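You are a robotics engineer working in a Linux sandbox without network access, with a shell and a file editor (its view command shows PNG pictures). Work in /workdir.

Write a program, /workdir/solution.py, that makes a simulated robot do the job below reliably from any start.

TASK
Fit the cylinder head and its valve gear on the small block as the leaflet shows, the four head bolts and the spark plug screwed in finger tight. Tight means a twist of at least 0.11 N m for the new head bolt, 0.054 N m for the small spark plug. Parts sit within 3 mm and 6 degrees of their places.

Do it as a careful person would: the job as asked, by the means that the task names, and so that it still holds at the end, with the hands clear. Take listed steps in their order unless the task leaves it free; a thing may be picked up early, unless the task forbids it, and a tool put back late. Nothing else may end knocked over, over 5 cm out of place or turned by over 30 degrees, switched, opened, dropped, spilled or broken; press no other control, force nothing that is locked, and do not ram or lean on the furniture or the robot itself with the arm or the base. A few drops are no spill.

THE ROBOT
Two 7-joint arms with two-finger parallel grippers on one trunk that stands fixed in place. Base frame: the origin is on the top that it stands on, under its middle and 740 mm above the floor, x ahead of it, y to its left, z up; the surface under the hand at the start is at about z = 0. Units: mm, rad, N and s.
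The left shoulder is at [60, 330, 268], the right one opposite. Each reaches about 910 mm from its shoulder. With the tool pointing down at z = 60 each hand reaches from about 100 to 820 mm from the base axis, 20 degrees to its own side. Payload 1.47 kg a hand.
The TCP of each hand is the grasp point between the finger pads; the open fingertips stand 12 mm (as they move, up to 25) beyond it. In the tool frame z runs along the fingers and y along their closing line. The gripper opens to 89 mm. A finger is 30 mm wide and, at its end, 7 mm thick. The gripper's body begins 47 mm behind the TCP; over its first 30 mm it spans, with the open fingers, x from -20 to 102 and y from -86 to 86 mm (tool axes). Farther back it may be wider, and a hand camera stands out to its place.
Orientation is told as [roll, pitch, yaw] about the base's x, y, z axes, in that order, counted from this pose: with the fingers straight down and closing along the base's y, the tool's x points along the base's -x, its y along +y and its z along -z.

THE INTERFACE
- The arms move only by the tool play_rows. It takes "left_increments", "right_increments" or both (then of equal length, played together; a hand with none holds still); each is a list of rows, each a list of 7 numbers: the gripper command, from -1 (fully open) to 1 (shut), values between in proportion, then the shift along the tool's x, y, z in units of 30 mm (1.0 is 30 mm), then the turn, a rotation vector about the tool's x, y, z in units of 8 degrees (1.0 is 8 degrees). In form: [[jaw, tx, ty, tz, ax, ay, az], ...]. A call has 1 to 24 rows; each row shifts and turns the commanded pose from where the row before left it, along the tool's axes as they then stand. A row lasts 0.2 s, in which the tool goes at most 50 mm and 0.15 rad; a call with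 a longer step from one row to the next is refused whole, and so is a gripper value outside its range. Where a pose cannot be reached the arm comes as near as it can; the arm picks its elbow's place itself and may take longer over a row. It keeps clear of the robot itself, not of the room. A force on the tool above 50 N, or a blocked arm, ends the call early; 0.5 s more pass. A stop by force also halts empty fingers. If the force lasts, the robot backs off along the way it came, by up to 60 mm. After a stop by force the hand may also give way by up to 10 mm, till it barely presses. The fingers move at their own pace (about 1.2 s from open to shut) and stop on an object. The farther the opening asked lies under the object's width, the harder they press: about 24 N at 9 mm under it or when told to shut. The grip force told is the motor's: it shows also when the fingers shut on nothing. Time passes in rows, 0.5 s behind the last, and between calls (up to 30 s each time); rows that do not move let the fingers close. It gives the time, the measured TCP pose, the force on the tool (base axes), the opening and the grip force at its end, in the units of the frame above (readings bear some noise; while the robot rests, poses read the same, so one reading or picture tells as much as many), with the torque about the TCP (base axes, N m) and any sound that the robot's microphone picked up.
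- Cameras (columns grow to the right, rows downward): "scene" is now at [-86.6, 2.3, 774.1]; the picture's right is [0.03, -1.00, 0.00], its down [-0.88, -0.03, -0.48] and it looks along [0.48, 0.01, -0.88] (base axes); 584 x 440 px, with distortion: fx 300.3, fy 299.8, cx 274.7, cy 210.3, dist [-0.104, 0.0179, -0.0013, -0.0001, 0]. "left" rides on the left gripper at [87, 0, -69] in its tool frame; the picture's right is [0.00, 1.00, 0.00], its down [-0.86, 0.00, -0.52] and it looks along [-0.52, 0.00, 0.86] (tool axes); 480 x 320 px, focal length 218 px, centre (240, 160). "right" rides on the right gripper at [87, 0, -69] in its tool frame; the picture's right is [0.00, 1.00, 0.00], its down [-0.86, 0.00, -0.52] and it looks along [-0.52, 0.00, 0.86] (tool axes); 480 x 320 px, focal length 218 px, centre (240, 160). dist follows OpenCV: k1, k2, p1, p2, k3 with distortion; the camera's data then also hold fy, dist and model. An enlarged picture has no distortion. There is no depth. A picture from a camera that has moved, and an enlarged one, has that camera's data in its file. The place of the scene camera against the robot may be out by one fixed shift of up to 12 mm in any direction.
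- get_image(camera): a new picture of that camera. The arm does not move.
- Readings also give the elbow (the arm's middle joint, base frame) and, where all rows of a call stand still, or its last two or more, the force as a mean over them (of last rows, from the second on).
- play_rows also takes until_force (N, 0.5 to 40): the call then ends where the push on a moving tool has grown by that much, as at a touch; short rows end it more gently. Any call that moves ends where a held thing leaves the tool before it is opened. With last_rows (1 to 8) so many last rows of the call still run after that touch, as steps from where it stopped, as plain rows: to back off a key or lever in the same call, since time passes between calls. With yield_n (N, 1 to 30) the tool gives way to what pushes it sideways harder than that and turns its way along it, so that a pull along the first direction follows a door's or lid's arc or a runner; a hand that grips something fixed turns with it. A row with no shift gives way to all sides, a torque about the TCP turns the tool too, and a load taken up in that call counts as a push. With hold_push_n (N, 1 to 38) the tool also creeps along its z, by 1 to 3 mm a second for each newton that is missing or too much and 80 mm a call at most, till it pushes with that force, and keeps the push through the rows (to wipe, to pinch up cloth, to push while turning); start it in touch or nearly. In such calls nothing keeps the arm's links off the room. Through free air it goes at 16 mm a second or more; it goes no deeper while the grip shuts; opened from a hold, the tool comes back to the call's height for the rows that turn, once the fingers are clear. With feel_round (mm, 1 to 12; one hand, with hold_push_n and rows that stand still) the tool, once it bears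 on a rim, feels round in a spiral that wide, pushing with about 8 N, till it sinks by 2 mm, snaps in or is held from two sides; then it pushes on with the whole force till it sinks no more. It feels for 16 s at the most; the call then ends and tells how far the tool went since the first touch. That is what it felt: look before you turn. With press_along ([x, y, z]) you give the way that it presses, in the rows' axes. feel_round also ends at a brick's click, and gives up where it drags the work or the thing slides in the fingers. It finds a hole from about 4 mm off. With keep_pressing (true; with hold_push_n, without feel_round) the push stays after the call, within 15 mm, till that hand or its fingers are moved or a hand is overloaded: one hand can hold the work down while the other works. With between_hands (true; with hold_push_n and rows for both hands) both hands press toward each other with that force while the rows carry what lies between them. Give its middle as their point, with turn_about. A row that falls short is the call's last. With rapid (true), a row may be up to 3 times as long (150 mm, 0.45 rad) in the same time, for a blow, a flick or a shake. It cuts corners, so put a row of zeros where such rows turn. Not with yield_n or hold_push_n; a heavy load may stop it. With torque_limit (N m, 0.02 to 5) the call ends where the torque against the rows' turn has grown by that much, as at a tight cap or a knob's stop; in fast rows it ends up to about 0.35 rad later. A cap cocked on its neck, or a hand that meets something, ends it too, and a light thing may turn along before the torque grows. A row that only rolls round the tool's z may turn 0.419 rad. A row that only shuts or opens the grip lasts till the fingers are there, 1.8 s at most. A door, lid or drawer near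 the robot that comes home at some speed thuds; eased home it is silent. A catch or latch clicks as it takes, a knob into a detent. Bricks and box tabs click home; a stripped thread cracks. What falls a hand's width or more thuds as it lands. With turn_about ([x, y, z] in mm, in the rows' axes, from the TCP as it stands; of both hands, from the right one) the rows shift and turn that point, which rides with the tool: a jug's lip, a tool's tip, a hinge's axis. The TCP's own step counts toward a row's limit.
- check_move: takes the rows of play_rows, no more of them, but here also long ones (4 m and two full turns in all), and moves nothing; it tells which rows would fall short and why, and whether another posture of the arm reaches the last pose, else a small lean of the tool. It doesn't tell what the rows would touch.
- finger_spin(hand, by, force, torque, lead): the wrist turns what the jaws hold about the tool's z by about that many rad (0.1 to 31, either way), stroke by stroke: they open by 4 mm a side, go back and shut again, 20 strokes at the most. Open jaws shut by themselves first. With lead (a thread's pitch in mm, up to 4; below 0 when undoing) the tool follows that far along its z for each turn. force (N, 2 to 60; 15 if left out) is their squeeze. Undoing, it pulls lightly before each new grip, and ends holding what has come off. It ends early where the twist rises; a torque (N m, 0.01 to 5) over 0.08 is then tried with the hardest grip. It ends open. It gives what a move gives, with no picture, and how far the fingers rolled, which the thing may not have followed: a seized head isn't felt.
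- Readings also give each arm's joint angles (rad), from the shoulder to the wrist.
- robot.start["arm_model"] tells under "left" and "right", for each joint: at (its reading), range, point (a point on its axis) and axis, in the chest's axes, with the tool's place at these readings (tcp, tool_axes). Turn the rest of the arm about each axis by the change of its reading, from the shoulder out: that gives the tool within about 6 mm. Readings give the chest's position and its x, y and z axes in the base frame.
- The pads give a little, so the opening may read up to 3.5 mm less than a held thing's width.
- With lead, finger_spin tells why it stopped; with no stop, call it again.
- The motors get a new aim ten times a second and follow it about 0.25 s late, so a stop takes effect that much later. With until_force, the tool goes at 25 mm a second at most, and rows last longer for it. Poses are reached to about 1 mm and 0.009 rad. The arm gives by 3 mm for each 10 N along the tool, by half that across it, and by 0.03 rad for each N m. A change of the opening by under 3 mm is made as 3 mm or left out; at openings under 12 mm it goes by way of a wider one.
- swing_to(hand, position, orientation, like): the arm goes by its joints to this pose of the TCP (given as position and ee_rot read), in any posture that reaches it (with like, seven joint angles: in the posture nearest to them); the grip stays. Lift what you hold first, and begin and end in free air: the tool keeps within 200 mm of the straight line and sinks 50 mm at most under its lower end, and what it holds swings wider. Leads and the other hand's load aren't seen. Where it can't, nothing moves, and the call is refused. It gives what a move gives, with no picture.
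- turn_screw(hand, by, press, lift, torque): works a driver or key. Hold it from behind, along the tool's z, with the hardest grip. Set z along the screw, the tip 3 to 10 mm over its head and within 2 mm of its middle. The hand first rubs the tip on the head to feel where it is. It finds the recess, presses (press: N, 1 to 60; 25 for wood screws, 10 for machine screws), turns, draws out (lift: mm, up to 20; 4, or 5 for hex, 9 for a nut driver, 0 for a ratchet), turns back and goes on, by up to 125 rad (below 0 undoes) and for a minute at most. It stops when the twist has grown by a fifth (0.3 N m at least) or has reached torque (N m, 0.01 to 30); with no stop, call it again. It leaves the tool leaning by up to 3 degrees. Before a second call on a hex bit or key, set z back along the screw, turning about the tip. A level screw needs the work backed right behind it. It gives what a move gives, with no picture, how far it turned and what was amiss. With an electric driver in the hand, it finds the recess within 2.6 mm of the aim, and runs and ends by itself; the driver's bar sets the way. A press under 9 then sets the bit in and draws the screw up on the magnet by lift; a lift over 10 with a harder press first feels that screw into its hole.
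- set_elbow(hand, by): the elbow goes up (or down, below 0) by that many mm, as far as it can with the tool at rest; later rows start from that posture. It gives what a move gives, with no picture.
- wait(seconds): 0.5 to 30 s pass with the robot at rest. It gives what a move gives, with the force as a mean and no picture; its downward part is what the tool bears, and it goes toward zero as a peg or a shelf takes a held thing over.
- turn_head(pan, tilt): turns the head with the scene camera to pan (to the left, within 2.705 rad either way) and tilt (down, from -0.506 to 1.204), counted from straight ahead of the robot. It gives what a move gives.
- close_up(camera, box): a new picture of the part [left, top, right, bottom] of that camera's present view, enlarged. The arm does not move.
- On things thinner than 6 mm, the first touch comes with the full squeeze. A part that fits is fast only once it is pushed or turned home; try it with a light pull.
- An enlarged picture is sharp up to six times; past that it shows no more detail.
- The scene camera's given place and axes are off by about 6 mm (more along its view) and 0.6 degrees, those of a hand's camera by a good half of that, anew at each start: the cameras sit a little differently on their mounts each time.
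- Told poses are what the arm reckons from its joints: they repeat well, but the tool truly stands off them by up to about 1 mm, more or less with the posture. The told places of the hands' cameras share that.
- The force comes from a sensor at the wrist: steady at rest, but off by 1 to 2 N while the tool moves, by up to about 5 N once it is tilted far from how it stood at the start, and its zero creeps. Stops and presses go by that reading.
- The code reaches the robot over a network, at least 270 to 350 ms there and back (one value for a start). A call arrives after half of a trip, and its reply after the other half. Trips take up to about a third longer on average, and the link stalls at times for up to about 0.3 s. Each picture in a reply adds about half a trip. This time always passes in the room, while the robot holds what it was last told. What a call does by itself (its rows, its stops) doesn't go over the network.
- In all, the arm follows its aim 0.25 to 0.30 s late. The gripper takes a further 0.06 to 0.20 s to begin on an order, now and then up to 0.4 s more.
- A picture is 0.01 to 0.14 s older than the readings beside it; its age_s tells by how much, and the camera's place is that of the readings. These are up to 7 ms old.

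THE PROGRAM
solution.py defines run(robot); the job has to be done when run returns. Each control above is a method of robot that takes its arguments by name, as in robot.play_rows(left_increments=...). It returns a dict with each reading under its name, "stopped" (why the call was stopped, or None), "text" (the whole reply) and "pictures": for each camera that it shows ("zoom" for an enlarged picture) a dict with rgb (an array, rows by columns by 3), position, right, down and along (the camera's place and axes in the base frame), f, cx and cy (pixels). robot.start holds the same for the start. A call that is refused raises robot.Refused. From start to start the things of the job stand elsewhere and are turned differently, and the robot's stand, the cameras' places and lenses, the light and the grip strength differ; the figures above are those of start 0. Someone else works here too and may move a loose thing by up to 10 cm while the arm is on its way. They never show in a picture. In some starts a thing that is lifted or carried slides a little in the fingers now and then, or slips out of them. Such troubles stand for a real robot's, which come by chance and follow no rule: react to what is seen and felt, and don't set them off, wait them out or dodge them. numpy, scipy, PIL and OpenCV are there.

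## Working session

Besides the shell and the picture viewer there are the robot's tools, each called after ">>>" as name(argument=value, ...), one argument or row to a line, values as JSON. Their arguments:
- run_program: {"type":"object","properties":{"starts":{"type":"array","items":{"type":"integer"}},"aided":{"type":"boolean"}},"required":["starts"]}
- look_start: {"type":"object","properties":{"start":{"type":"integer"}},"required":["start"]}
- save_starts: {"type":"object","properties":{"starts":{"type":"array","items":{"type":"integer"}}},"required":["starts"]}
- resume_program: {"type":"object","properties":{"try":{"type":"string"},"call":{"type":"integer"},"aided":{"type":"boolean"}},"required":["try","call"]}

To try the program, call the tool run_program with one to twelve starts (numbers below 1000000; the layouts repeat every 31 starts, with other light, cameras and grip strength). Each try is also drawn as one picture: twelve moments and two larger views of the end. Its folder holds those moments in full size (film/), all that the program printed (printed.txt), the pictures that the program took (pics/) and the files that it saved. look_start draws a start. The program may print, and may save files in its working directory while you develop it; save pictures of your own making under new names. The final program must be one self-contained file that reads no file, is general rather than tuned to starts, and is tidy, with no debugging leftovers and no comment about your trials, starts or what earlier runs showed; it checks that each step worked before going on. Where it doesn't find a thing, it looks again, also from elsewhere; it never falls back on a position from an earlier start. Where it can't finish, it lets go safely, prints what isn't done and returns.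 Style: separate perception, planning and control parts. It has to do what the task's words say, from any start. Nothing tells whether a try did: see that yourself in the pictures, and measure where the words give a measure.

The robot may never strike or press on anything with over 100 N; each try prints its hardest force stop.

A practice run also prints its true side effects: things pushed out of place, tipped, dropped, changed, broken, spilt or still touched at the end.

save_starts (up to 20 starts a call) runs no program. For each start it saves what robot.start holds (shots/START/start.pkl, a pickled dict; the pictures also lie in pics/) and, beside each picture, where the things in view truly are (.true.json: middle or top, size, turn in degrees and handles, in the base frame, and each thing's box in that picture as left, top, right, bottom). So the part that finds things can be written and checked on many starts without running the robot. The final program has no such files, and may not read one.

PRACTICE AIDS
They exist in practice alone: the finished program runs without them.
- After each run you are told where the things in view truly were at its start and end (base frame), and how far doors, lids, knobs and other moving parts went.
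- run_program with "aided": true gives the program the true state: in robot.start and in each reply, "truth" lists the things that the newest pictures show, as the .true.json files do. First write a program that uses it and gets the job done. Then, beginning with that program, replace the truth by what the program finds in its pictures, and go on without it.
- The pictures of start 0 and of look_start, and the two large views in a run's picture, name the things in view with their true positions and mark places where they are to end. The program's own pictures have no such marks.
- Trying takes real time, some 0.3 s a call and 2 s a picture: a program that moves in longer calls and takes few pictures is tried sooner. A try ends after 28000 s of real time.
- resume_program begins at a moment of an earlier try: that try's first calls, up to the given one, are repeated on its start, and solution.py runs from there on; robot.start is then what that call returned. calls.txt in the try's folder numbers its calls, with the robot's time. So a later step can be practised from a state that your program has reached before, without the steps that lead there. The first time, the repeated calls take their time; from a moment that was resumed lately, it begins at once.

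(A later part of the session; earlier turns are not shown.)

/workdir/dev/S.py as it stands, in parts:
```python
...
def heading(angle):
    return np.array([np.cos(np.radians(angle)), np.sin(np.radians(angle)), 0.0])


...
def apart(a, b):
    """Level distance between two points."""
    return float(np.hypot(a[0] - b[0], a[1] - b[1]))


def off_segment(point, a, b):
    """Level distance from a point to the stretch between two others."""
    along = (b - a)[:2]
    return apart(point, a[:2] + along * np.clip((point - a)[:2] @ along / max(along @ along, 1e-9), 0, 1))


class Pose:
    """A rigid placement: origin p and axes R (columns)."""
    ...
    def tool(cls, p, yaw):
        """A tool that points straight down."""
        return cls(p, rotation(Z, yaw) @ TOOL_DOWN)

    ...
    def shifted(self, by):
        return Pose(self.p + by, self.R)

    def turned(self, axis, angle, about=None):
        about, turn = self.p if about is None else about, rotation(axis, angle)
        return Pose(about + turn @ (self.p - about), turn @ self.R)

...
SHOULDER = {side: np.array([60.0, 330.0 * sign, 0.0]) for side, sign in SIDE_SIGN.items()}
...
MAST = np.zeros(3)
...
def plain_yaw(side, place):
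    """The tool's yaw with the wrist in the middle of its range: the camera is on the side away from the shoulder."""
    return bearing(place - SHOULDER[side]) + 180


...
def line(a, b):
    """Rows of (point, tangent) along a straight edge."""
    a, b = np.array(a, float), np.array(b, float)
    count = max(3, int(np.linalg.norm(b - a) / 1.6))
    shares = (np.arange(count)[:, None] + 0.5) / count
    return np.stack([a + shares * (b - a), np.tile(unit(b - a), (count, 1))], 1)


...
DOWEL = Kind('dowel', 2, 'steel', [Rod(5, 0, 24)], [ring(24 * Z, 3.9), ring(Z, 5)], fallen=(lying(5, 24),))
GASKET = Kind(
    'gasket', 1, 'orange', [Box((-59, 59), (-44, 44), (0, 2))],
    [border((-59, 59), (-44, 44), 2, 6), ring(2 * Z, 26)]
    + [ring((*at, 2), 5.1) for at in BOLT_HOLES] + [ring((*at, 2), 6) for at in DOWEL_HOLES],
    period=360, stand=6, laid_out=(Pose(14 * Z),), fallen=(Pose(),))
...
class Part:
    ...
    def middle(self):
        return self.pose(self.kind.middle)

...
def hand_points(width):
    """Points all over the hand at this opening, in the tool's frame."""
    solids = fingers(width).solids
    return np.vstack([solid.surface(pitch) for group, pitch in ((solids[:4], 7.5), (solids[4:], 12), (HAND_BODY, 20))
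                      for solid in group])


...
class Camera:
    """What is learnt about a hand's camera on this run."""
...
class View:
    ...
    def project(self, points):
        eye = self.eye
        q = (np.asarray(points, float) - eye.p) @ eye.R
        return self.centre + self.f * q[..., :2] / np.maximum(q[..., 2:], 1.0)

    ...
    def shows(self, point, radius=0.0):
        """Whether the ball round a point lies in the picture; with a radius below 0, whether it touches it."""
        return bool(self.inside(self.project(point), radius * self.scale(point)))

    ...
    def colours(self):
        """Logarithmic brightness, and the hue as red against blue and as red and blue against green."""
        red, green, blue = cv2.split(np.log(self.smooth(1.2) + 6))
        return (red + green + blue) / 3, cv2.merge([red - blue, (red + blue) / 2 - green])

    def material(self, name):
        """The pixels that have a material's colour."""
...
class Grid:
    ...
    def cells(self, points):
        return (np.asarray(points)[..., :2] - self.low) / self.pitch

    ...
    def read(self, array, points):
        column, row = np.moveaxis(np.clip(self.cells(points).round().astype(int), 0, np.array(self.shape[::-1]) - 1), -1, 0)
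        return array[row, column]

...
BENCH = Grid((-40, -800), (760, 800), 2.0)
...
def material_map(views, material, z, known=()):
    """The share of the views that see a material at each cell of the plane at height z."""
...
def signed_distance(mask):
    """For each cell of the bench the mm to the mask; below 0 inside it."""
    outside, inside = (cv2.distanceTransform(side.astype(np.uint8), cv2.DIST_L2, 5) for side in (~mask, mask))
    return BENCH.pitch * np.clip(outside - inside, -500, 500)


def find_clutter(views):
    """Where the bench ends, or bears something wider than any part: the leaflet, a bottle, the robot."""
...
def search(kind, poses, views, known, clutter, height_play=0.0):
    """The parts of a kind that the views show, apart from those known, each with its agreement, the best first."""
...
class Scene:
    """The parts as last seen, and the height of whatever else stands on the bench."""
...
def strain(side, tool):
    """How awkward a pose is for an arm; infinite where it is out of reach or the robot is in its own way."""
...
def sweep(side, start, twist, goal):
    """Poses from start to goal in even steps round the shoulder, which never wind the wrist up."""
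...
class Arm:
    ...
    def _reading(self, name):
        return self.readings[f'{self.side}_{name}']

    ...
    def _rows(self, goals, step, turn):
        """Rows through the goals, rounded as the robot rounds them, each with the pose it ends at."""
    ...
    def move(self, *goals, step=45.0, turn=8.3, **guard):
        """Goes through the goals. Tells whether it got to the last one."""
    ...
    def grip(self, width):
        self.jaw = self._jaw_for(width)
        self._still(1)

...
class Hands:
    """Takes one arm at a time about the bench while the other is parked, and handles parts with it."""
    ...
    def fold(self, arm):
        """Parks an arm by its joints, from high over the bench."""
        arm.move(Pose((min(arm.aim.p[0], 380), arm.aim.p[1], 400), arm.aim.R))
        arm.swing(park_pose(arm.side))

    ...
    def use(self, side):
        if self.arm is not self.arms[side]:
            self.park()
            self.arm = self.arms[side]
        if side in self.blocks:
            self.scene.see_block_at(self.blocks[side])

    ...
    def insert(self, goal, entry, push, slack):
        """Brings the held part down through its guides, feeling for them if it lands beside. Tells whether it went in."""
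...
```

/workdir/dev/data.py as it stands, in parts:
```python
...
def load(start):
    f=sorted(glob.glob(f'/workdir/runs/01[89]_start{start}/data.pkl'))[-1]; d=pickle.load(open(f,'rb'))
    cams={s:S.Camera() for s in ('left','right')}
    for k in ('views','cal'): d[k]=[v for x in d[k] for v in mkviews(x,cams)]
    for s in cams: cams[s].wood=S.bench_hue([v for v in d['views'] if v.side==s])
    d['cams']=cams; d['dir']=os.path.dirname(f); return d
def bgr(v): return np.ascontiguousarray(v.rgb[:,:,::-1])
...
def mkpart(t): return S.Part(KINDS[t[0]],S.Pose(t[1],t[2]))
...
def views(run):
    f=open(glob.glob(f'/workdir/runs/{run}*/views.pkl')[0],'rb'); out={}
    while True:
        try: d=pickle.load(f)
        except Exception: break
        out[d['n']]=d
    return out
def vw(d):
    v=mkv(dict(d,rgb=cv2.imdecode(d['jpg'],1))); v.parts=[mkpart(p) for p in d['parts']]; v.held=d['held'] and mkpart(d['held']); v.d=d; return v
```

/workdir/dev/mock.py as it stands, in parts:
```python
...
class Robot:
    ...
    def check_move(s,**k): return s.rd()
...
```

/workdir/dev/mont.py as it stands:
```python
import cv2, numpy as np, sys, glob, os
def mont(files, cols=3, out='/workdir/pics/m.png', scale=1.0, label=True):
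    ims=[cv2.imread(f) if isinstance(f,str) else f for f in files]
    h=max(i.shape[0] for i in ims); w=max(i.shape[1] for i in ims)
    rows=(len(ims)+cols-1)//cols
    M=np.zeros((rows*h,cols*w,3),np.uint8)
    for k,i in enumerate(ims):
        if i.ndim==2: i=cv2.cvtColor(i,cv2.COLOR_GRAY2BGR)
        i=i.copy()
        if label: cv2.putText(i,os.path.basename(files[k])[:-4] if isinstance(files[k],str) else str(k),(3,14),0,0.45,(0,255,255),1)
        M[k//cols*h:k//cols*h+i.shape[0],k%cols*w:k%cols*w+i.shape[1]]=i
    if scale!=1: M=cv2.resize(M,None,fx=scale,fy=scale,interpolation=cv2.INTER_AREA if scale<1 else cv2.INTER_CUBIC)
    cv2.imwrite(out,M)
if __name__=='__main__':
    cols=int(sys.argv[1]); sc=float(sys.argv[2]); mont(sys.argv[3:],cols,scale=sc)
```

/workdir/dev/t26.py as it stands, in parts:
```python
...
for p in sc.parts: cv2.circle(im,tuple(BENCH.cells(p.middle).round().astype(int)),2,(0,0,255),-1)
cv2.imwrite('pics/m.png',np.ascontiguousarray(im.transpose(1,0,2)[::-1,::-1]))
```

```bash
cd /workdir; grep "out of reach" runs/024_start7/log.txt | cut -c1-420; cat > dev/x_probe.py <<'E'


import pickle as _pk, time as _tm, traceback as _tb
def run(robot):
    t0=_tm.time(); res=[]
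    idx={208:0,360:1,392:2,268:3,432:4,445:5,456:6,483:7}[int(robot.start['truth'][0]['centre'][0])]
    sc=Scene(); h=Hands(robot,sc)
    try:
        for arm in h.arms.values(): h.fold(arm)
        own=idx<6
        side='left' if own else 'right'; h.use(side); arm=h.arm; arm.grip(42); S0=SHOULDER['left']
        if idx==3:
            for tw in (90,-90,0):
                p=np.array([256,318,150.]); g=Pose.tool(p,plain_yaw(side,p)+tw); arm.move(*sweep(side,arm.aim,arm.twist,g.shifted(100*Z))); arm.move(g)
                print('s7',tw,arm._reading('joint angles'),arm._reading('elbow'))
                for st in (600,5):
                    rows=[r for r,_ in arm._rows([g.shifted(-110*Z)],st,8)]
                    print('  ',st,robot.check_move(left_increments=rows)['text'][:230])
                arm.move(g.shifted(100*Z))
        az=(-80,-80,-80,-35,-35,-35,-80,-40)[idx]
        twists=((0,45),(90,-45),(-90,135),(0,45),(90,-45),(-90,135),(0,90,-90),(0,90,-90))[idx]
        for tw in twists:
            p=S0+(205 if own else 230)*heading(az+(12 if az==-80 else 0))+250*Z
            g=Pose.tool(p,plain_yaw(side,p)+tw); ok=arm.move(*sweep(side,arm.aim,arm.twist,g))
            print('stage',tw,ok,arm._reading('joint angles'))
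            for r in (85,100,115,130,150,175):
                for rl in (0,12,24,35,45):
                    for tl in (0,24,45,-24):
                        if np.hypot(rl,tl)>50 or _tm.time()-t0>600: continue
                        p=S0+r*heading(az)+45*Z
                        goal=Pose.tool(p,plain_yaw(side,p)+tw).turned(rl*heading(az+90)-tl*heading(az),1)
                        up=goal(-130*Z); up=Pose(up,goal.R)
                        path=sweep(side,arm.aim,arm.twist,up)[1:][::-2][::-1]+[goal.shifted(30*Z),goal]
                        rows=[x for x,_ in arm._rows(path,600,120)]
                        t=robot.check_move(**{side+'_increments':rows})['text']
                        res.append((side,az,tw,r,rl,tl,goal.p,goal.R,len(rows),t))
    except Exception: print(_tb.format_exc()[-600:])
    _pk.dump(res,open('probe.pkl','wb')); print(len(res),_tm.time()-t0)
E
python3 dev/data.py dev/x_probe.py
```

```text
 157   229  295    play_rows l ['until_force'] at[256. 318.  71.] STOP=None | left hand out of reach, approached as far as the arm can: row 2 (row 2: the arm would meet the robot's body; short by 3.0 mm and 0.0 rad)
 171   249  305    play_rows l ['until_force'] at[256. 318.  69.] STOP=None | left hand out of reach, approached as far as the arm can: row 3 (row 3: the arm would meet the robot's body; short by 4.0 mm and 0.0 rad)
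```

>>> run_program(
  starts=[0,1,6,7,8,10,11,12],
  aided=true,
)

```text
start 0: the program ran to its end; ended at 80 s after 187 calls; force stops 0; side effects: none; picture: runs/025_start0/film.png
truly, at the start (base frame, mm): head dowel middle [208.0, -68.0, 12.0], turned 165.0 degrees; head gasket middle [379.0, 169.0, 15.0], turned -101.0 degrees; small cylinder head middle [203.0, 218.0, 23.0], turned -145.0 degrees; valve spring middle [478.0, -379.0, 11.0], turned -134.0 degrees; bucket tappet middle [297.0, -427.0, 8.0], turned 126.0 degrees; valve spring middle [234.0, -126.0, 11.0], turned -9.0 degrees; bucket tappet middle [353.0, -342.0, 8.0], turned -39.0 degrees; short camshaft middle [312.0, 454.0, 17.0], turned 2.0 degrees; camshaft cap middle [494.0, 225.0, 7.0], turned -9.0 degrees; camshaft cap middle [411.0, 307.0, 7.0], turned -21.0 degrees; head washer middle [325.0, -164.0, 16.0], turned -69.0 degrees; head washer middle [340.0, -203.0, 16.0], turned -69.0 degrees; head washer middle [355.0, -242.0, 16.0], turned -69.0 degrees; head washer middle [369.0, -281.0, 16.0], turned -69.0 degrees; new head bolt middle [488.0, -184.0, 49.0], turned -86.0 degrees; new head bolt middle [491.0, -232.0, 49.0], turned -69.0 degrees
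truly, at the end (base frame, mm): head dowel middle [208.0, -68.0, 12.0], turned 165.0 degrees; head gasket middle [379.0, 169.0, 15.0], turned -101.0 degrees; small cylinder head middle [203.0, 218.0, 23.0], turned -145.0 degrees; valve spring middle [478.0, -379.0, 11.0], turned -134.0 degrees; bucket tappet middle [297.0, -427.0, 8.0], turned 126.0 degrees; valve spring middle [234.0, -126.0, 11.0], turned -9.0 degrees; bucket tappet middle [353.0, -342.0, 8.0], turned -39.0 degrees; short camshaft middle [312.0, 454.0, 17.0], turned 2.0 degrees; camshaft cap middle [494.0, 225.0, 7.0], turned -9.0 degrees; camshaft cap middle [411.0, 307.0, 7.0], turned -21.0 degrees; head washer middle [325.0, -164.0, 16.0], turned -69.0 degrees; head washer middle [340.0, -203.0, 16.0], turned -69.0 degrees; head washer middle [355.0, -242.0, 16.0], turned -69.0 degrees; head washer middle [369.0, -281.0, 16.0], turned -69.0 degrees; new head bolt middle [488.0, -184.0, 49.0], turned -86.0 degrees; new head bolt middle [491.0, -232.0, 49.0], turned -69.0 degrees
stage 0 True [0.22, -1.311, 0.578, 2.684, 0.559, 1.691, -0.724]
stage 45 True [-0.014, -1.442, 0.642, 2.648, 0.66, 1.838, -0.124]
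180 41.99823188781738

start 1: the program ran to its end; ended at 86 s after 187 calls; force stops 0; side effects: none; picture: runs/025_start1/film.png
truly, at the start (base frame, mm): head dowel middle [360.0, -341.0, 12.0], turned 115.0 degrees; head dowel middle [368.0, -456.0, 12.0], turned -173.0 degrees; head gasket middle [326.0, 199.0, 15.0], turned -79.0 degrees; small cylinder head middle [166.0, 111.0, 23.0], turned -112.0 degrees; valve spring middle [81.0, -217.0, 11.0], turned 144.0 degrees; bucket tappet middle [132.0, -46.0, 8.0], turned 179.0 degrees; valve spring middle [416.0, 115.0, 11.0], turned 63.0 degrees; bucket tappet middle [436.0, -94.0, 8.0], turned -25.0 degrees; short camshaft middle [204.0, 395.0, 17.0], turned 32.0 degrees; camshaft cap middle [445.0, 260.0, 7.0], turned 51.0 degrees; camshaft cap middle [481.0, 344.0, 7.0], turned 42.0 degrees; head washer middle [425.0, -182.0, 16.0], turned -90.0 degrees; head washer middle [425.0, -224.0, 16.0], turned -90.0 degrees; head washer middle [425.0, -266.0, 16.0], turned -90.0 degrees; head washer middle [425.0, -308.0, 16.0], turned -90.0 degrees; new head bolt middle [488.0, -203.0, 49.0], turned -87.0 degrees
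truly, at the end (base frame, mm): head dowel middle [360.0, -341.0, 12.0], turned 115.0 degrees; head dowel middle [368.0, -456.0, 12.0], turned -173.0 degrees; head gasket middle [326.0, 199.0, 15.0], turned -79.0 degrees; small cylinder head middle [166.0, 111.0, 23.0], turned -112.0 degrees; valve spring middle [81.0, -217.0, 11.0], turned 144.0 degrees; bucket tappet middle [132.0, -46.0, 8.0], turned 179.0 degrees; valve spring middle [416.0, 115.0, 11.0], turned 63.0 degrees; bucket tappet middle [436.0, -94.0, 8.0], turned -25.0 degrees; short camshaft middle [204.0, 395.0, 17.0], turned 32.0 degrees; camshaft cap middle [445.0, 260.0, 7.0], turned 51.0 degrees; camshaft cap middle [481.0, 344.0, 7.0], turned 42.0 degrees; head washer middle [425.0, -182.0, 16.0], turned -90.0 degrees; head washer middle [425.0, -224.0, 16.0], turned -90.0 degrees; head washer middle [425.0, -266.0, 16.0], turned -90.0 degrees; head washer middle [425.0, -308.0, 16.0], turned -90.0 degrees; new head bolt middle [488.0, -203.0, 49.0], turned -87.0 degrees
stage 90 True [-0.124, -1.543, 0.66, 2.641, 0.705, 1.929, 0.574]
stage -45 True [0.562, -1.126, 0.408, 2.702, 0.367, 1.536, -1.25]
180 43.726187229156494

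start 6: the program ran to its end; ended at 97 s after 189 calls; force stops 0; side effects: none; picture: runs/025_start6/film.png
truly, at the start (base frame, mm): head dowel middle [392.0, 115.0, 12.0], turned 169.0 degrees; head gasket middle [377.0, 334.0, 15.0], turned -93.0 degrees; small cylinder head middle [198.0, 362.0, 23.0], turned -2.0 degrees; valve spring middle [325.0, -198.0, 11.0], turned -87.0 degrees; bucket tappet middle [202.0, 113.0, 8.0], turned 86.0 degrees; valve spring middle [261.0, 274.0, 11.0], turned -149.0 degrees; bucket tappet middle [427.0, 40.0, 8.0], turned 135.0 degrees; short camshaft middle [342.0, 473.0, 26.0], turned -110.0 degrees; camshaft cap middle [281.0, 637.0, 7.0], turned 134.0 degrees; head washer middle [374.0, -2.0, 16.0], turned -92.0 degrees; head washer middle [372.0, -44.0, 16.0], turned -92.0 degrees; head washer middle [370.0, -86.0, 16.0], turned -92.0 degrees; head washer middle [368.0, -127.0, 16.0], turned -92.0 degrees; new head bolt middle [440.0, -64.0, 49.0], turned -88.0 degrees; new head bolt middle [442.0, -112.0, 49.0], turned -71.0 degrees; new head bolt middle [444.0, -160.0, 49.0], turned -54.0 degrees
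truly, at the end (base frame, mm): head dowel middle [392.0, 115.0, 12.0], turned 169.0 degrees; head gasket middle [377.0, 334.0, 15.0], turned -93.0 degrees; small cylinder head middle [198.0, 362.0, 23.0], turned -2.0 degrees; valve spring middle [325.0, -198.0, 11.0], turned -87.0 degrees; bucket tappet middle [202.0, 113.0, 8.0], turned 86.0 degrees; bucket tappet middle [427.0, 40.0, 8.0], turned 135.0 degrees; short camshaft middle [342.0, 473.0, 26.0], turned -110.0 degrees; camshaft cap middle [281.0, 637.0, 7.0], turned 134.0 degrees; head washer middle [374.0, -2.0, 16.0], turned -92.0 degrees; head washer middle [372.0, -44.0, 16.0], turned -92.0 degrees; head washer middle [370.0, -86.0, 16.0], turned -92.0 degrees; head washer middle [368.0, -127.0, 16.0], turned -92.0 degrees; new head bolt middle [440.0, -64.0, 49.0], turned -88.0 degrees; new head bolt middle [442.0, -112.0, 49.0], turned -71.0 degrees; new head bolt middle [444.0, -160.0, 49.0], turned -54.0 degrees; new head bolt middle [446.0, -208.0, 49.0], turned -37.0 degrees
stage -90 True [0.56, -1.136, 0.417, 2.707, 0.374, 1.538, -2.028]
stage 135 True [-0.517, -1.796, 0.62, 2.58, 0.791, 2.231, 1.049]
180 46.02744007110596

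start 7: the program ran to its end; ended at 108 s after 202 calls; force stops 0; side effects: none; picture: runs/025_start7/film.png
truly, at the start (base frame, mm): head dowel middle [268.0, -168.0, 12.0], turned 53.0 degrees; head gasket middle [409.0, 406.0, 15.0], turned -94.0 degrees; small cylinder head middle [402.0, 601.0, 23.0], turned -43.0 degrees; bucket tappet middle [185.0, 265.0, 8.0], turned -173.0 degrees; valve spring middle [138.0, 240.0, 11.0], turned 95.0 degrees; bucket tappet middle [424.0, 237.0, 8.0], turned -127.0 degrees; head washer middle [355.0, 94.0, 16.0], turned -81.0 degrees; head washer middle [362.0, 53.0, 16.0], turned -81.0 degrees; head washer middle [368.0, 11.0, 16.0], turned -81.0 degrees; head washer middle [375.0, -30.0, 16.0], turned -81.0 degrees; new head bolt middle [447.0, 59.0, 49.0], turned -93.0 degrees; new head bolt middle [445.0, 11.0, 49.0], turned -76.0 degrees; new head bolt middle [443.0, -37.0, 49.0], turned -59.0 degrees; new head bolt middle [441.0, -85.0, 49.0], turned -42.0 degrees; small spark plug middle [278.0, -21.0, 43.0], turned -91.0 degrees; gasket rest middle [409.0, 406.0, 7.0], turned -94.0 degrees
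truly, at the end (base frame, mm): head dowel middle [268.0, -168.0, 12.0], turned 53.0 degrees; head gasket middle [409.0, 406.0, 15.0], turned -94.0 degrees; small cylinder head middle [402.0, 601.0, 23.0], turned -43.0 degrees; bucket tappet middle [185.0, 265.0, 8.0], turned -173.0 degrees; valve spring middle [138.0, 240.0, 11.0], turned 95.0 degrees; bucket tappet middle [424.0, 237.0, 8.0], turned -127.0 degrees; short camshaft middle [272.0, 583.0, 26.0], turned -89.0 degrees; camshaft cap middle [185.0, 481.0, 7.0], turned 116.0 degrees; new head bolt middle [447.0, 59.0, 49.0], turned -93.0 degrees; new head bolt middle [445.0, 11.0, 49.0], turned -76.0 degrees; new head bolt middle [443.0, -37.0, 49.0], turned -59.0 degrees; new head bolt middle [441.0, -85.0, 49.0], turned -42.0 degrees; small spark plug middle [278.0, -21.0, 43.0], turned -91.0 degrees; dowel rack middle [279.0, 24.0, 9.0], turned -91.0 degrees; washer rest middle [365.0, 32.0, 7.0], turned -81.0 degrees; gasket rest middle [409.0, 406.0, 7.0], turned -94.0 degrees
s7 90 [-0.73, -1.321, 0.747, 2.957, 0.723, 1.463, 0.902] [-121.1, 120.0, 378.0]
   600 every row is in reach
   5 every row is in reach
s7 -90 [0.131, -1.021, -0.073, 3.009, -0.068, 1.159, -1.52] [-160.4, 363.0, 466.1]
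   600 every row is in reach
   5 every row is in reach
s7 0 [-0.286, -1.082, 0.365, 3.004, 0.342, 1.213, -0.291] [-161.0, 246.1, 449.0]
   600 every row is in reach
   5 every row is in reach
stage 0 True [-0.035, -1.131, 0.422, 2.7, 0.379, 1.541, -0.468]
stage 45 True [-0.265, -1.239, 0.539, 2.681, 0.506, 1.639, 0.141]
180 46.81121039390564

start 8: the program ran to its end; ended at 91 s after 187 calls; force stops 0; side effects: none; picture: runs/025_start8/film.png
truly, at the start (base frame, mm): head dowel middle [432.0, -110.0, 12.0], turned -54.0 degrees; head gasket middle [402.0, 173.0, 15.0], turned -72.0 degrees; small cylinder head middle [142.0, 175.0, 23.0], turned 153.0 degrees; valve spring middle [188.0, -236.0, 11.0], turned 82.0 degrees; bucket tappet middle [359.0, -194.0, 8.0], turned 7.0 degrees; valve spring middle [484.0, -10.0, 11.0], turned 37.0 degrees; bucket tappet middle [63.0, -204.0, 8.0], turned 85.0 degrees; short camshaft middle [475.0, 305.0, 17.0], turned -177.0 degrees; camshaft cap middle [301.0, 464.0, 7.0], turned -38.0 degrees; camshaft cap middle [406.0, 422.0, 7.0], turned 113.0 degrees; head washer middle [424.0, -190.0, 16.0], turned -96.0 degrees; head washer middle [420.0, -232.0, 16.0], turned -96.0 degrees; head washer middle [416.0, -273.0, 16.0], turned -96.0 degrees; head washer middle [412.0, -315.0, 16.0], turned -96.0 degrees; new head bolt middle [490.0, -207.0, 49.0], turned -90.0 degrees; new head bolt middle [489.0, -255.0, 49.0], turned -73.0 degrees
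truly, at the end (base frame, mm): head dowel middle [432.0, -110.0, 12.0], turned -54.0 degrees; head gasket middle [402.0, 173.0, 15.0], turned -72.0 degrees; small cylinder head middle [142.0, 175.0, 23.0], turned 153.0 degrees; valve spring middle [188.0, -236.0, 11.0], turned 82.0 degrees; bucket tappet middle [359.0, -194.0, 8.0], turned 7.0 degrees; valve spring middle [484.0, -10.0, 11.0], turned 37.0 degrees; bucket tappet middle [63.0, -204.0, 8.0], turned 85.0 degrees; short camshaft middle [475.0, 305.0, 17.0], turned -177.0 degrees; camshaft cap middle [301.0, 464.0, 7.0], turned -38.0 degrees; camshaft cap middle [406.0, 422.0, 7.0], turned 113.0 degrees; head washer middle [424.0, -190.0, 16.0], turned -96.0 degrees; head washer middle [420.0, -232.0, 16.0], turned -96.0 degrees; head washer middle [416.0, -273.0, 16.0], turned -96.0 degrees; head washer middle [412.0, -315.0, 16.0], turned -96.0 degrees; new head bolt middle [490.0, -207.0, 49.0], turned -90.0 degrees; new head bolt middle [489.0, -255.0, 49.0], turned -73.0 degrees
stage 90 True [-0.49, -1.391, 0.618, 2.665, 0.62, 1.778, 0.74]
stage -45 True [0.213, -1.052, 0.265, 2.712, 0.236, 1.475, -1.077]
180 43.672032594680786

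start 10: the program ran to its end; ended at 88 s after 189 calls; force stops 0; side effects: none; picture: runs/025_start10/film.png
truly, at the start (base frame, mm): head dowel middle [445.0, -204.0, 12.0], turned -122.0 degrees; head dowel middle [472.0, -652.0, 12.0], turned 51.0 degrees; head gasket middle [431.0, 5.0, 15.0], turned -80.0 degrees; small cylinder head middle [123.0, -80.0, 23.0], turned 67.0 degrees; valve spring middle [197.0, -269.0, 11.0], turned -85.0 degrees; bucket tappet middle [560.0, -568.0, 8.0], turned -76.0 degrees; valve spring middle [238.0, -222.0, 11.0], turned 124.0 degrees; short camshaft middle [218.0, 208.0, 17.0], turned -117.0 degrees; camshaft cap middle [428.0, -138.0, 7.0], turned -151.0 degrees; camshaft cap middle [570.0, 122.0, 7.0], turned -8.0 degrees; head washer middle [430.0, -361.0, 16.0], turned -98.0 degrees; head washer middle [424.0, -403.0, 16.0], turned -98.0 degrees; head washer middle [418.0, -445.0, 16.0], turned -98.0 degrees; head washer middle [413.0, -486.0, 16.0], turned -98.0 degrees; new head bolt middle [498.0, -358.0, 49.0], turned -91.0 degrees; new head bolt middle [496.0, -406.0, 49.0], turned -74.0 degrees
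truly, at the end (base frame, mm): head dowel middle [445.0, -204.0, 12.0], turned -122.0 degrees; head gasket middle [431.0, 5.0, 15.0], turned -80.0 degrees; small cylinder head middle [123.0, -80.0, 23.0], turned 67.0 degrees; valve spring middle [197.0, -269.0, 11.0], turned -85.0 degrees; bucket tappet middle [560.0, -568.0, 8.0], turned -76.0 degrees; valve spring middle [238.0, -222.0, 11.0], turned 124.0 degrees; bucket tappet middle [206.0, -490.0, 8.0], turned 46.0 degrees; short camshaft middle [218.0, 208.0, 17.0], turned -117.0 degrees; camshaft cap middle [428.0, -138.0, 7.0], turned -151.0 degrees; camshaft cap middle [570.0, 122.0, 7.0], turned -8.0 degrees; head washer middle [430.0, -361.0, 16.0], turned -98.0 degrees; head washer middle [424.0, -403.0, 16.0], turned -98.0 degrees; head washer middle [418.0, -445.0, 16.0], turned -98.0 degrees; head washer middle [413.0, -486.0, 16.0], turned -98.0 degrees; new head bolt middle [498.0, -358.0, 49.0], turned -91.0 degrees; new head bolt middle [496.0, -406.0, 49.0], turned -74.0 degrees
stage -90 True [0.229, -1.058, 0.267, 2.716, 0.229, 1.473, -1.848]
stage 135 True [-0.752, -1.562, 0.658, 2.627, 0.721, 1.962, 1.319]
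180 43.76980662345886

start 11: the program ran to its end; ended at 128 s after 279 calls; force stops 0; side effects: none; picture: runs/025_start11/film.png
truly, at the start (base frame, mm): head dowel middle [456.0, -22.0, 12.0], turned 47.0 degrees; head dowel middle [279.0, -420.0, 12.0], turned -176.0 degrees; head gasket middle [416.0, 89.0, 15.0], turned -121.0 degrees; small cylinder head middle [153.0, -70.0, 23.0], turned 126.0 degrees; valve spring middle [90.0, -215.0, 11.0], turned -104.0 degrees; bucket tappet middle [571.0, -422.0, 8.0], turned -65.0 degrees; valve spring middle [415.0, -109.0, 11.0], turned -102.0 degrees; bucket tappet middle [553.0, -376.0, 8.0], turned -43.0 degrees; short camshaft middle [128.0, 147.0, 17.0], turned -44.0 degrees; camshaft cap middle [458.0, 329.0, 7.0], turned 133.0 degrees; camshaft cap middle [588.0, 296.0, 7.0], turned 25.0 degrees; head washer middle [425.0, -282.0, 16.0], turned -90.0 degrees; head washer middle [425.0, -324.0, 16.0], turned -90.0 degrees; head washer middle [425.0, -366.0, 16.0], turned -90.0 degrees; head washer middle [425.0, -408.0, 16.0], turned -90.0 degrees; new head bolt middle [495.0, -283.0, 49.0], turned -91.0 degrees
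truly, at the end (base frame, mm): head dowel middle [456.0, -22.0, 12.0], turned 47.0 degrees; head gasket middle [416.0, 89.0, 15.0], turned -121.0 degrees; small cylinder head middle [153.0, -70.0, 23.0], turned 126.0 degrees; valve spring middle [90.0, -215.0, 11.0], turned -104.0 degrees; bucket tappet middle [571.0, -422.0, 8.0], turned -65.0 degrees; valve spring middle [415.0, -109.0, 11.0], turned -102.0 degrees; bucket tappet middle [553.0, -376.0, 8.0], turned -43.0 degrees; short camshaft middle [128.0, 147.0, 17.0], turned -44.0 degrees; camshaft cap middle [458.0, 329.0, 7.0], turned 133.0 degrees; camshaft cap middle [588.0, 296.0, 7.0], turned 25.0 degrees; head washer middle [425.0, -282.0, 16.0], turned -90.0 degrees; new head bolt middle [495.0, -283.0, 49.0], turned -91.0 degrees; new head bolt middle [494.0, -331.0, 49.0], turned -74.0 degrees; new head bolt middle [493.0, -379.0, 49.0], turned -57.0 degrees; new head bolt middle [492.0, -427.0, 49.0], turned -40.0 degrees; small spark plug middle [363.0, -414.0, 43.0], turned -87.0 degrees
stage 0 True [-0.047, -0.276, 1.319, 2.037, 0.279, 1.192, -0.225]
stage 90 False [-0.026, -0.26, 1.306, 2.039, 0.265, 1.187, -0.291]
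stage -90 True [-0.253, -0.656, 1.337, 2.005, 0.653, 1.363, 1.059]
270 82.25616121292114

start 12: the program ran to its end; ended at 133 s after 279 calls; force stops 0; side effects: none; picture: runs/025_start12/film.png
truly, at the start (base frame, mm): head dowel middle [483.0, 124.0, 12.0], turned 155.0 degrees; head dowel middle [460.0, -3.0, 12.0], turned 159.0 degrees; head gasket middle [403.0, 294.0, 15.0], turned -102.0 degrees; small cylinder head middle [192.0, 217.0, 23.0], turned 133.0 degrees; valve spring middle [215.0, -9.0, 11.0], turned 147.0 degrees; bucket tappet middle [160.0, 24.0, 8.0], turned -121.0 degrees; valve spring middle [334.0, -34.0, 11.0], turned -160.0 degrees; bucket tappet middle [125.0, -141.0, 8.0], turned -160.0 degrees; short camshaft middle [384.0, 583.0, 17.0], turned -39.0 degrees; camshaft cap middle [577.0, 456.0, 7.0], turned 4.0 degrees; head washer middle [414.0, -73.0, 16.0], turned -93.0 degrees; head washer middle [412.0, -115.0, 16.0], turned -93.0 degrees; head washer middle [410.0, -157.0, 16.0], turned -93.0 degrees; head washer middle [408.0, -199.0, 16.0], turned -93.0 degrees; new head bolt middle [495.0, -121.0, 49.0], turned -93.0 degrees; new head bolt middle [492.0, -169.0, 49.0], turned -76.0 degrees
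truly, at the end (base frame, mm): head dowel middle [483.0, 124.0, 12.0], turned 155.0 degrees; head gasket middle [403.0, 294.0, 15.0], turned -102.0 degrees; small cylinder head middle [192.0, 217.0, 23.0], turned 133.0 degrees; valve spring middle [215.0, -9.0, 11.0], turned 147.0 degrees; bucket tappet middle [160.0, 24.0, 8.0], turned -121.0 degrees; valve spring middle [334.0, -34.0, 11.0], turned -160.0 degrees; bucket tappet middle [125.0, -141.0, 8.0], turned -160.0 degrees; short camshaft middle [384.0, 583.0, 17.0], turned -39.0 degrees; camshaft cap middle [577.0, 456.0, 7.0], turned 4.0 degrees; camshaft cap middle [241.0, 345.0, 7.0], turned 107.0 degrees; head washer middle [414.0, -73.0, 16.0], turned -93.0 degrees; head washer middle [412.0, -115.0, 16.0], turned -93.0 degrees; head washer middle [410.0, -157.0, 16.0], turned -93.0 degrees; head washer middle [408.0, -199.0, 16.0], turned -93.0 degrees; new head bolt middle [495.0, -121.0, 49.0], turned -93.0 degrees; new head bolt middle [492.0, -169.0, 49.0], turned -76.0 degrees
stage 0 True [0.34, 0.419, 1.087, 1.672, -0.382, 1.29, 0.265]
stage 90 False [0.253, 0.51, 1.234, 1.669, -0.492, 1.323, -0.394]
stage -90 True [0.548, 0.312, 0.801, 1.684, -0.237, 1.248, 1.735]
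270 71.88153100013733
```

```bash
cd /workdir; cat > dev/t27.py <<'E'
from data import *
from S import *
import re,collections
R=[r for f in sorted(glob.glob('/workdir/runs/025_*/probe.pkl')) for r in pickle.load(open(f,'rb'))]
def why(t):
    if 'fall short' not in t: return '.'
    m=re.search(r'\(row \d+: ([^;]*)',t)[1]
    return {'the arm would meet the robot\'s body':'B','the arm would meet the other arm':'O'}.get(m) or ('J' if 'joint' in m else 'S' if 'itself' in m else m)
if __name__=='__main__':
    print(collections.Counter(why(r[-1]) for r in R))
    G=collections.defaultdict(dict)
    for side,az,tw,r,rl,tl,p,Rm,n,t in R: G[side,az,tw][r,rl,tl]=why(t)[0]
    for k,g in G.items():
        print(k,'  '.join(f'r{r}:'+'|'.join(''.join(g.get((r,rl,tl),'') for rl in (0,12,24,35,45)) for tl in (0,24,-24,45)) for r in (85,100,115,130,150,175)))
    import json
    st=pickle.load(open('/workdir/shots/0/start.pkl','rb'))
    for j in st['arm_model']['left'].get('joints',[]) if isinstance(st['arm_model']['left'],dict) else st['arm_model']['left']: print(j)
E
python3 dev/t27.py
```

```text
Counter({'.': 636, 'B': 590, 'O': 347, 'J': 32, 'the arm is stretched': 14, "the arm can't take that pose from this posture": 1})
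('left', -80, 0) r85:BBBBB|BBBB|BBBB|BB  r100:BB...|B..B|BB.B|B.  r115:B....|B...|B.BB|..  r130:B....|J...|..BB|..  r150:J....|....|..BB|..  r175:B....|....|..BB|..
('left', -80, 45) r85:BBBBB|BBBB|BBBB|BB  r100:BBBBB|BBBB|BBBB|BB  r115:B....|B...|B.BB|..  r130:J....|J...|..BB|..  r150:J....|....|..BB|..  r175:B....|....|..BB|..
('left', -80, 90) r85:BBBBB|BBBB|BBBB|BB  r100:BBBBB|BBBB|BBBB|BB  r115:BB...|BB..|BBBB|BB  r130:B....|B...|B.BB|B.  r150:J....|....|..BB|..  r175:B....|....|..BB|..
('left', -80, -45) r85:BBBBB|BBBB|BBBB|BB  r100:BBBBB|BBBB|BBBB|BB  r115:B....|B...|B.BB|B.  r130:J....|J...|..BB|..  r150:J....|....|..BB|..  r175:....B|....|.BBB|..
('left', -35, -90) r85:BBBBB|BBBB|BBBB|BB  r100:BBBBB|BBBB|BBBB|BB  r115:BBBBB|BBBB|BBBB|BB  r130:B....|B...|B...|BB  r150:J....|B...|....|..  r175:.....|....|....|..
('left', -35, 135) r85:BBBBB|BBBB|BBBB|BB  r100:BBBBB|BBBB|BBBB|BB  r115:BJBBB|B...|BBBB|B.  r130:J....|J...|BB..|..  r150:J....|....|B...|..  r175:J....|....|....|..
('right', -80, 0) r85:OOOOB|OOOO|OOOO|OO  r100:OOOO.|OOO.|OOOO|OO  r115:OOO..|OOO.|OOOO|OO  r130:OOO..|OO..|OOOO|OO  r150:OO...|OO..|OOOO|O.  r175:OO...|O...|OOOO|O.
('right', -80, 90) r85:OOOOO|OOOO|OOOO|OO  r100:OOOOO|OOOO|OOOO|OO  r115:OOOOO|OOOO|OOOO|OO  r130:OOOOO|OOOO|OOOO|OO  r150:OOOOO|OOOO|OOOO|OO  r175:OOOOO|OOOO|OOOO|OO
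('right', -80, -90) r85:OOBBB|OOBB|OBBB|OB  r100:OOBBB|OOBB|OBBB|OB  r115:OO...|OB..|OBBB|BB  r130:OO...|O...|O.BB|B.  r150:O....|O...|OBBt|..  r175:O....|....|.BBB|..
('right', -40, 0) r85:OOOBB|OOOB|OOOO|OO  r100:OOBBB|OOOB|OOOO|OO  r115:OOBBB|OOBB|OOOB|OO  r130:OO...|OO..|OO..|Ot  r150:O....|OO..|OO..|Ot  r175:O....|O...|O...|tt
('right', -40, 90) r85:OOOOO|OOOO|OOOO|OO  r100:OOOOO|OOOO|OOOO|OO  r115:OOOOO|OOOO|OOOO|OO  r130:OOOOO|OOOO|OOOO|OO  r150:OOOOO|OOOO|OOOO|OO  r175:OOOO.|OOO.|OOOO|OO
('right', -40, -90) r85:OOOBB|OOOB|OOBB|Ot  r100:OOBBB|OOBB|OOBB|Ot  r115:OO.BB|OOBB|O...|tt  r130:OO...|OO..|O...|tt  r150:O....|O...|O...|tt  r175:O....|....|....|tt
('left', -80, -90) r85:BBBBB|BBBB|BBBB|BB  r100:BBBBB|BBBB|BBBB|BB  r115:BB...|BB..|BBBB|BB  r130:B....|B...|B.BB|B.  r150:J....|....|..BB|..  r175:.....|....|..BB|..
('left', -80, 135) r85:BBBBB|BBBB|BBBB|BB  r100:BJBBB|BBBB|BBBB|BB  r115:BJ...|B...|BBBB|B.  r130:J....|J...|B.BB|..  r150:J....|....|B.BB|..  r175:J....|....|..BB|..
('left', -35, 0) r85:BBBBB|BBBB|BBBB|BB  r100:BBBBB|BBBB|B.BB|BB  r115:B....|B...|B...|..  r130:J....|J...|....|..  r150:J....|....|....|..  r175:.....|....|....|..
('left', -35, 45) r85:BBBBB|BBBB|BBBB|BB  r100:BBBBB|BBBB|BBBB|BB  r115:BBBBB|BBBB|B.BB|B.  r130:J....|J...|....|..  r150:J....|....|....|..  r175:.....|....|....|..
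('left', -35, 90) r85:BBBBB|BBBB|BBBB|BB  r100:BBBBB|BBBB|BBBB|BB  r115:BBBBB|BBBB|BBBB|BB  r130:B....|BB..|B...|BB  r150:J....|B...|....|..  r175:.....|....|....|..
('left', -35, -45) r85:BBBBB|BBBB|BBBB|BB  r100:BBBBB|BBBB|BBBB|BB  r115:B.BBB|B...|BBBB|B.  r130:J....|J...|....|..  r150:J....|....|....|..  r175:.....|....|....|..
```

```bash
cd /workdir; cat > dev/t28.py <<'E'
from t27 import *
import matplotlib
E
python3 -c "import matplotlib" 2>&1; cat > dev/t28.py <<'E'
from t27 import *
pts=hand_points(42); rows=[]
for side,az,tw,r,rl,tl,p,Rm,n,t in R:
    T=Pose(p,Rm); P=T(pts); w=why(t)[0]; wr=T(-200*Z)
    d=np.hypot(*(P-SHOULDER['left'])[:,:2].T); low=P[:,2]<60
    rows.append((side,w,az,tw,r,rl,tl,d.min(),np.hypot(*P[:,:2].T).min(),apart(wr,SHOULDER['left']),apart(wr,MAST),strain(side,T),apart(T(-300*Z),MAST),off_segment(MAST,SHOULDER[side],wr)))
im=np.full((700,1500,3),255,np.uint8)
col={'.':(0,160,0),'B':(0,0,255),'O':(255,0,0),'J':(0,160,255),'t':(0,0,0),'S':(0,0,0)}
for side,w,az,tw,r,rl,tl,d,m,ws,wm,s,um,bm in rows:
    if side=='left':
        if wm>190: cv2.circle(im,(int(d*3),int(700-ws*2)),3,col[w],-1)
        if d>85 and ws>170: cv2.circle(im,(500+int(m*2),int(700-wm*2)),3,col[w],-1)
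    elif tw!=90 and wm>150: cv2.circle(im,(1000+int(d*3),int(700-ws*2)),3,col[w],-1)
for x0,k in ((0,3),(500,2),(1000,3)):
    for v in range(0,500//k,20): cv2.putText(im,str(v),(x0+v*k,695),0,.35,(0,0,0)); cv2.line(im,(x0+v*k,0),(x0+v*k,685),(225,225,225))
for v in range(0,350,25): cv2.putText(im,str(v),(0,700-2*v),0,.35,(0,0,0))
cv2.imwrite('pics/m.png',im)
import json
best={}
for s in range(21):
    for f in glob.glob(f'/workdir/shots/{s}/pics/*.true.json'):
        d=json.load(open(f))
        for t in (d if isinstance(d,list) else d.get('things',[])):
            c=t.get('centre') or t.get('middle')
            if c: best[s,t['name'],tuple(c)]=(min(apart(c,x) for x in SHOULDER.values()),apart(c,MAST))
for k,v in sorted(best.items(),key=lambda kv:kv[1][0])[:16]: print(k,round(v[0]))
for k,v in sorted(best.items(),key=lambda kv:kv[1][1])[:6]: print('mast',k,round(v[1]))
E
python3 dev/t28.py
```

```text
Traceback (most recent call last):
  File "<string>", line 1, in <module>
    import matplotlib
ModuleNotFoundError: No module named 'matplotlib'
(1, 'valve spring', (81.0, -217.0, 11.0)) 115
(13, 'bucket tappet', (165.0, -279.0, 8.0)) 117
(11, 'valve spring', (90.0, -215.0, 11.0)) 119
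(7, 'valve spring', (138.0, 240.0, 11.0)) 119
(5, 'head dowel', (38.0, 211.0, 12.0)) 121
(18, 'small cylinder head', (73.0, 206.0, 23.0)) 125
(8, 'bucket tappet', (63.0, -204.0, 8.0)) 126
(7, 'bucket tappet', (185.0, 265.0, 8.0)) 141
(6, 'small cylinder head', (198.0, 362.0, 23.0)) 142
(18, 'camshaft cap', (204.0, 342.0, 7.0)) 144
(9, 'camshaft cap', (193.0, 391.0, 7.0)) 146
(10, 'valve spring', (197.0, -269.0, 11.0)) 150
(4, 'short camshaft', (100.0, 184.0, 17.0)) 151
(17, 'head washer', (211.0, -295.0, 16.0)) 155
(1, 'short camshaft', (204.0, 395.0, 17.0)) 158
(17, 'camshaft cap', (217.0, 310.0, 7.0)) 158
mast (17, 'small cylinder head', (115.0, 54.0, 23.0)) 127
mast (1, 'bucket tappet', (132.0, -46.0, 8.0)) 140
mast (10, 'small cylinder head', (123.0, -80.0, 23.0)) 147
mast (17, 'bucket tappet', (146.0, -40.0, 8.0)) 151
mast (12, 'bucket tappet', (160.0, 24.0, 8.0)) 162
mast (13, 'valve spring', (153.0, 68.0, 11.0)) 167
```

View /workdir/pics/m.png

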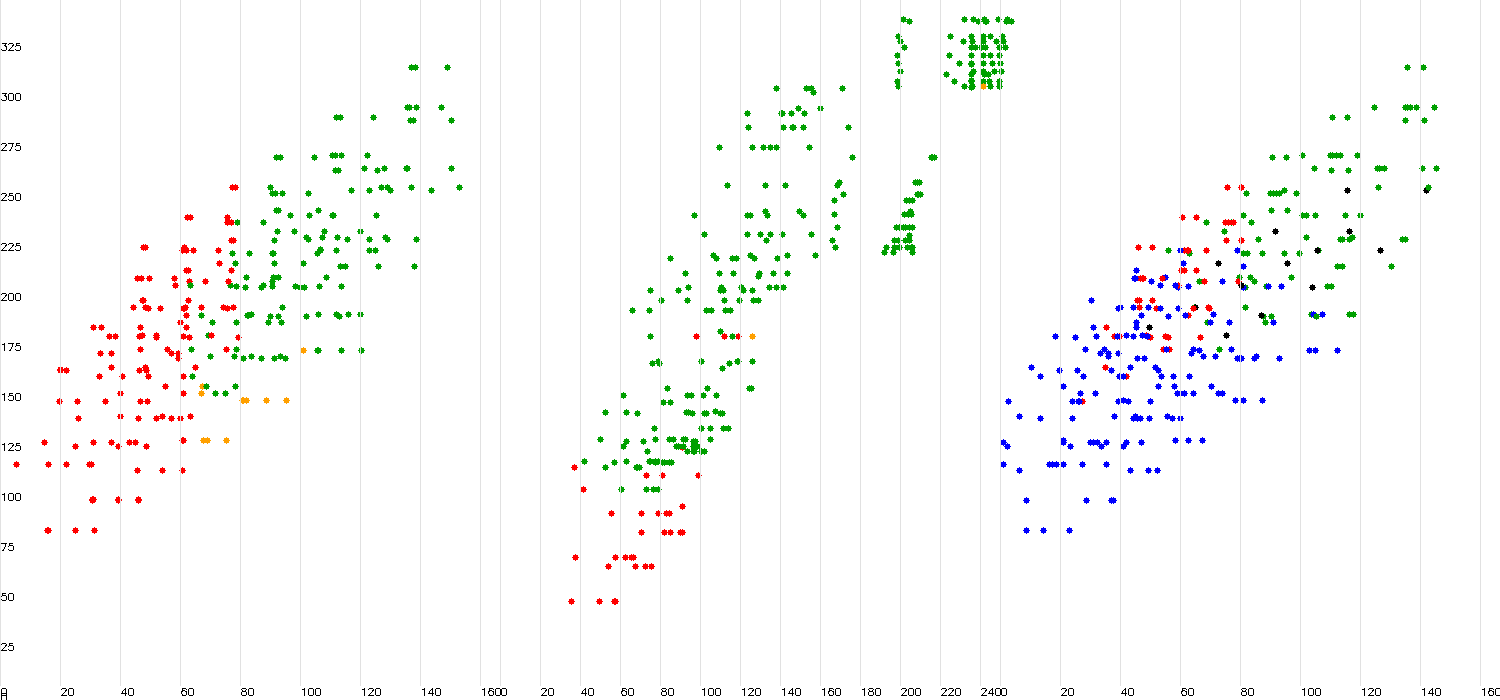

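```bash
cd /workdir; cat > dev/sw.py <<'E'
from data import *
from S import *
def sweep_of(run):
    V=views(run); cams={}
    for d in V.values():
        if 'calibrate' not in d['who'] and 'sweep_bench' not in d['who'] and d['side'] not in cams: cams[d['side']]=Camera(Pose(**d['mount']),d['wood'])
    for d in V.values():
        if d['wood'] is not None and d['side'] not in cams: cams[d['side']]=Camera(Pose(),d['wood'])
    out=[]; truth={}
    for d in V.values():
        if 'get_bearings' in d['who']:
            for t in d['truth']: truth[t['name'],tuple(t['centre'])]=t
            if 'sweep_bench' in d['who']: v=vw(d); v.camera=cams[d['side']]; out.append(v)
        else: block=mkpart(d['parts'][0]); break
    return out,list(truth.values()),block,V
E
python3 - <<'E'
import sys; sys.path.insert(0,'/workdir/dev')
from sw import *
vs,truth,block,V=sweep_of('024_start14')
cl=find_clutter(vs)
for kind,at in ((GASKET,(386,169,15)),(DOWEL,(549,-326,12))):
    print(kind.name,[(round(s,2),p.middle.round()) for s,p in search(kind,kind.laid_out,vs,[block],cl)][:6], BENCH.read(signed_distance(cl),np.array(at)))
ims=[]
for at,mat in (((386,169,15),'orange'),((549,-326,24),'steel')):
    at=np.array(at,float); row=[]
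    for v in [v for v in vs if v.shows(at,5)][:4]:
        l,h=v.colours(); px=v.project(at+[0,0 if mat=='steel' else 40,0]).round().astype(int).clip(0,(479,319)); print(mat,v.d['n'],(h[px[1],px[0]]-v.camera.wood).round(2),l[px[1],px[0]].round(2))
        im=bgr(v).copy(); m=v.material(mat); im2=im.copy(); im2[m]=(0,255,0); row.append(cv2.resize(np.vstack([im,im2]),(360,480)))
    ims.append(np.hstack((row+[row[0]*0]*4)[:4]))
cv2.imwrite('pics/m.png',np.vstack(ims))
E
```

```text
gasket [(0.13, array([588., 473.,  15.]))] 110.33179
dowel [(0.78, array([123., -99.,  12.])), (0.44, array([ 549., -325.,   12.])), (0.14, array([ 303., -288.,   12.])), (0.13, array([   3., -709.,   12.])), (0.12, array([ 648., -703.,   12.])), (0.06, array([ -15., -709.,   12.]))] 56.0
orange 15 [0.67 0.04] 4.67
orange 17 [0.6  0.06] 4.79
orange 39 [0.15 0.04] 4.47Traceback (most recent call last):
  File "<stdin>", line 13, in <module>
IndexError: list index out of range
```

View /workdir/pics/m.png

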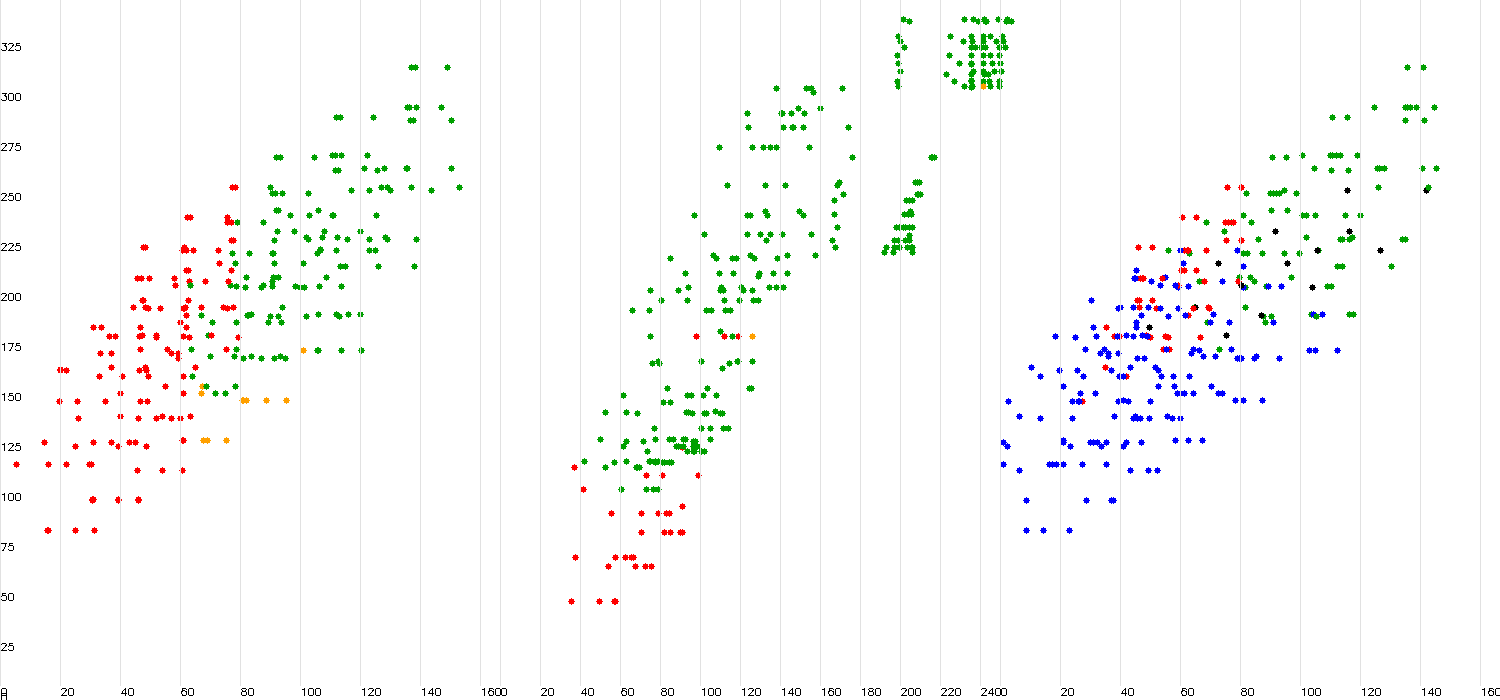

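```bash
cd /workdir; python3 - <<'E'
import sys; sys.path.insert(0,'/workdir/dev')
from sw import *
vs,truth,block,V=sweep_of('024_start14')
ims=[]
for at,mat in (((386,169,15),'orange'),((549,-326,24),'steel')):
    at=np.array(at,float); row=[]
    for v in [v for v in vs if v.shows(at,-8)][:4]:
        im=bgr(v).copy(); m=v.material(mat); im2=im.copy(); im2[m]=(0,255,0); row.append(cv2.resize(np.vstack([im,im2]),(360,480)))
    ims.append(np.hstack((row+[row[0]*0]*4)[:4]))
sh=material_map(vs,'orange',16,[block]); c=BENCH.cells((386,169)).astype(int)
ims[0][:240,-360:]=cv2.resize(sh[c[1]-60:c[1]+60,c[0]-90:c[0]+90]*255,(360,240))[...,None]
cv2.imwrite('pics/m.png',np.vstack(ims))
E
```

```text
(no output)
```

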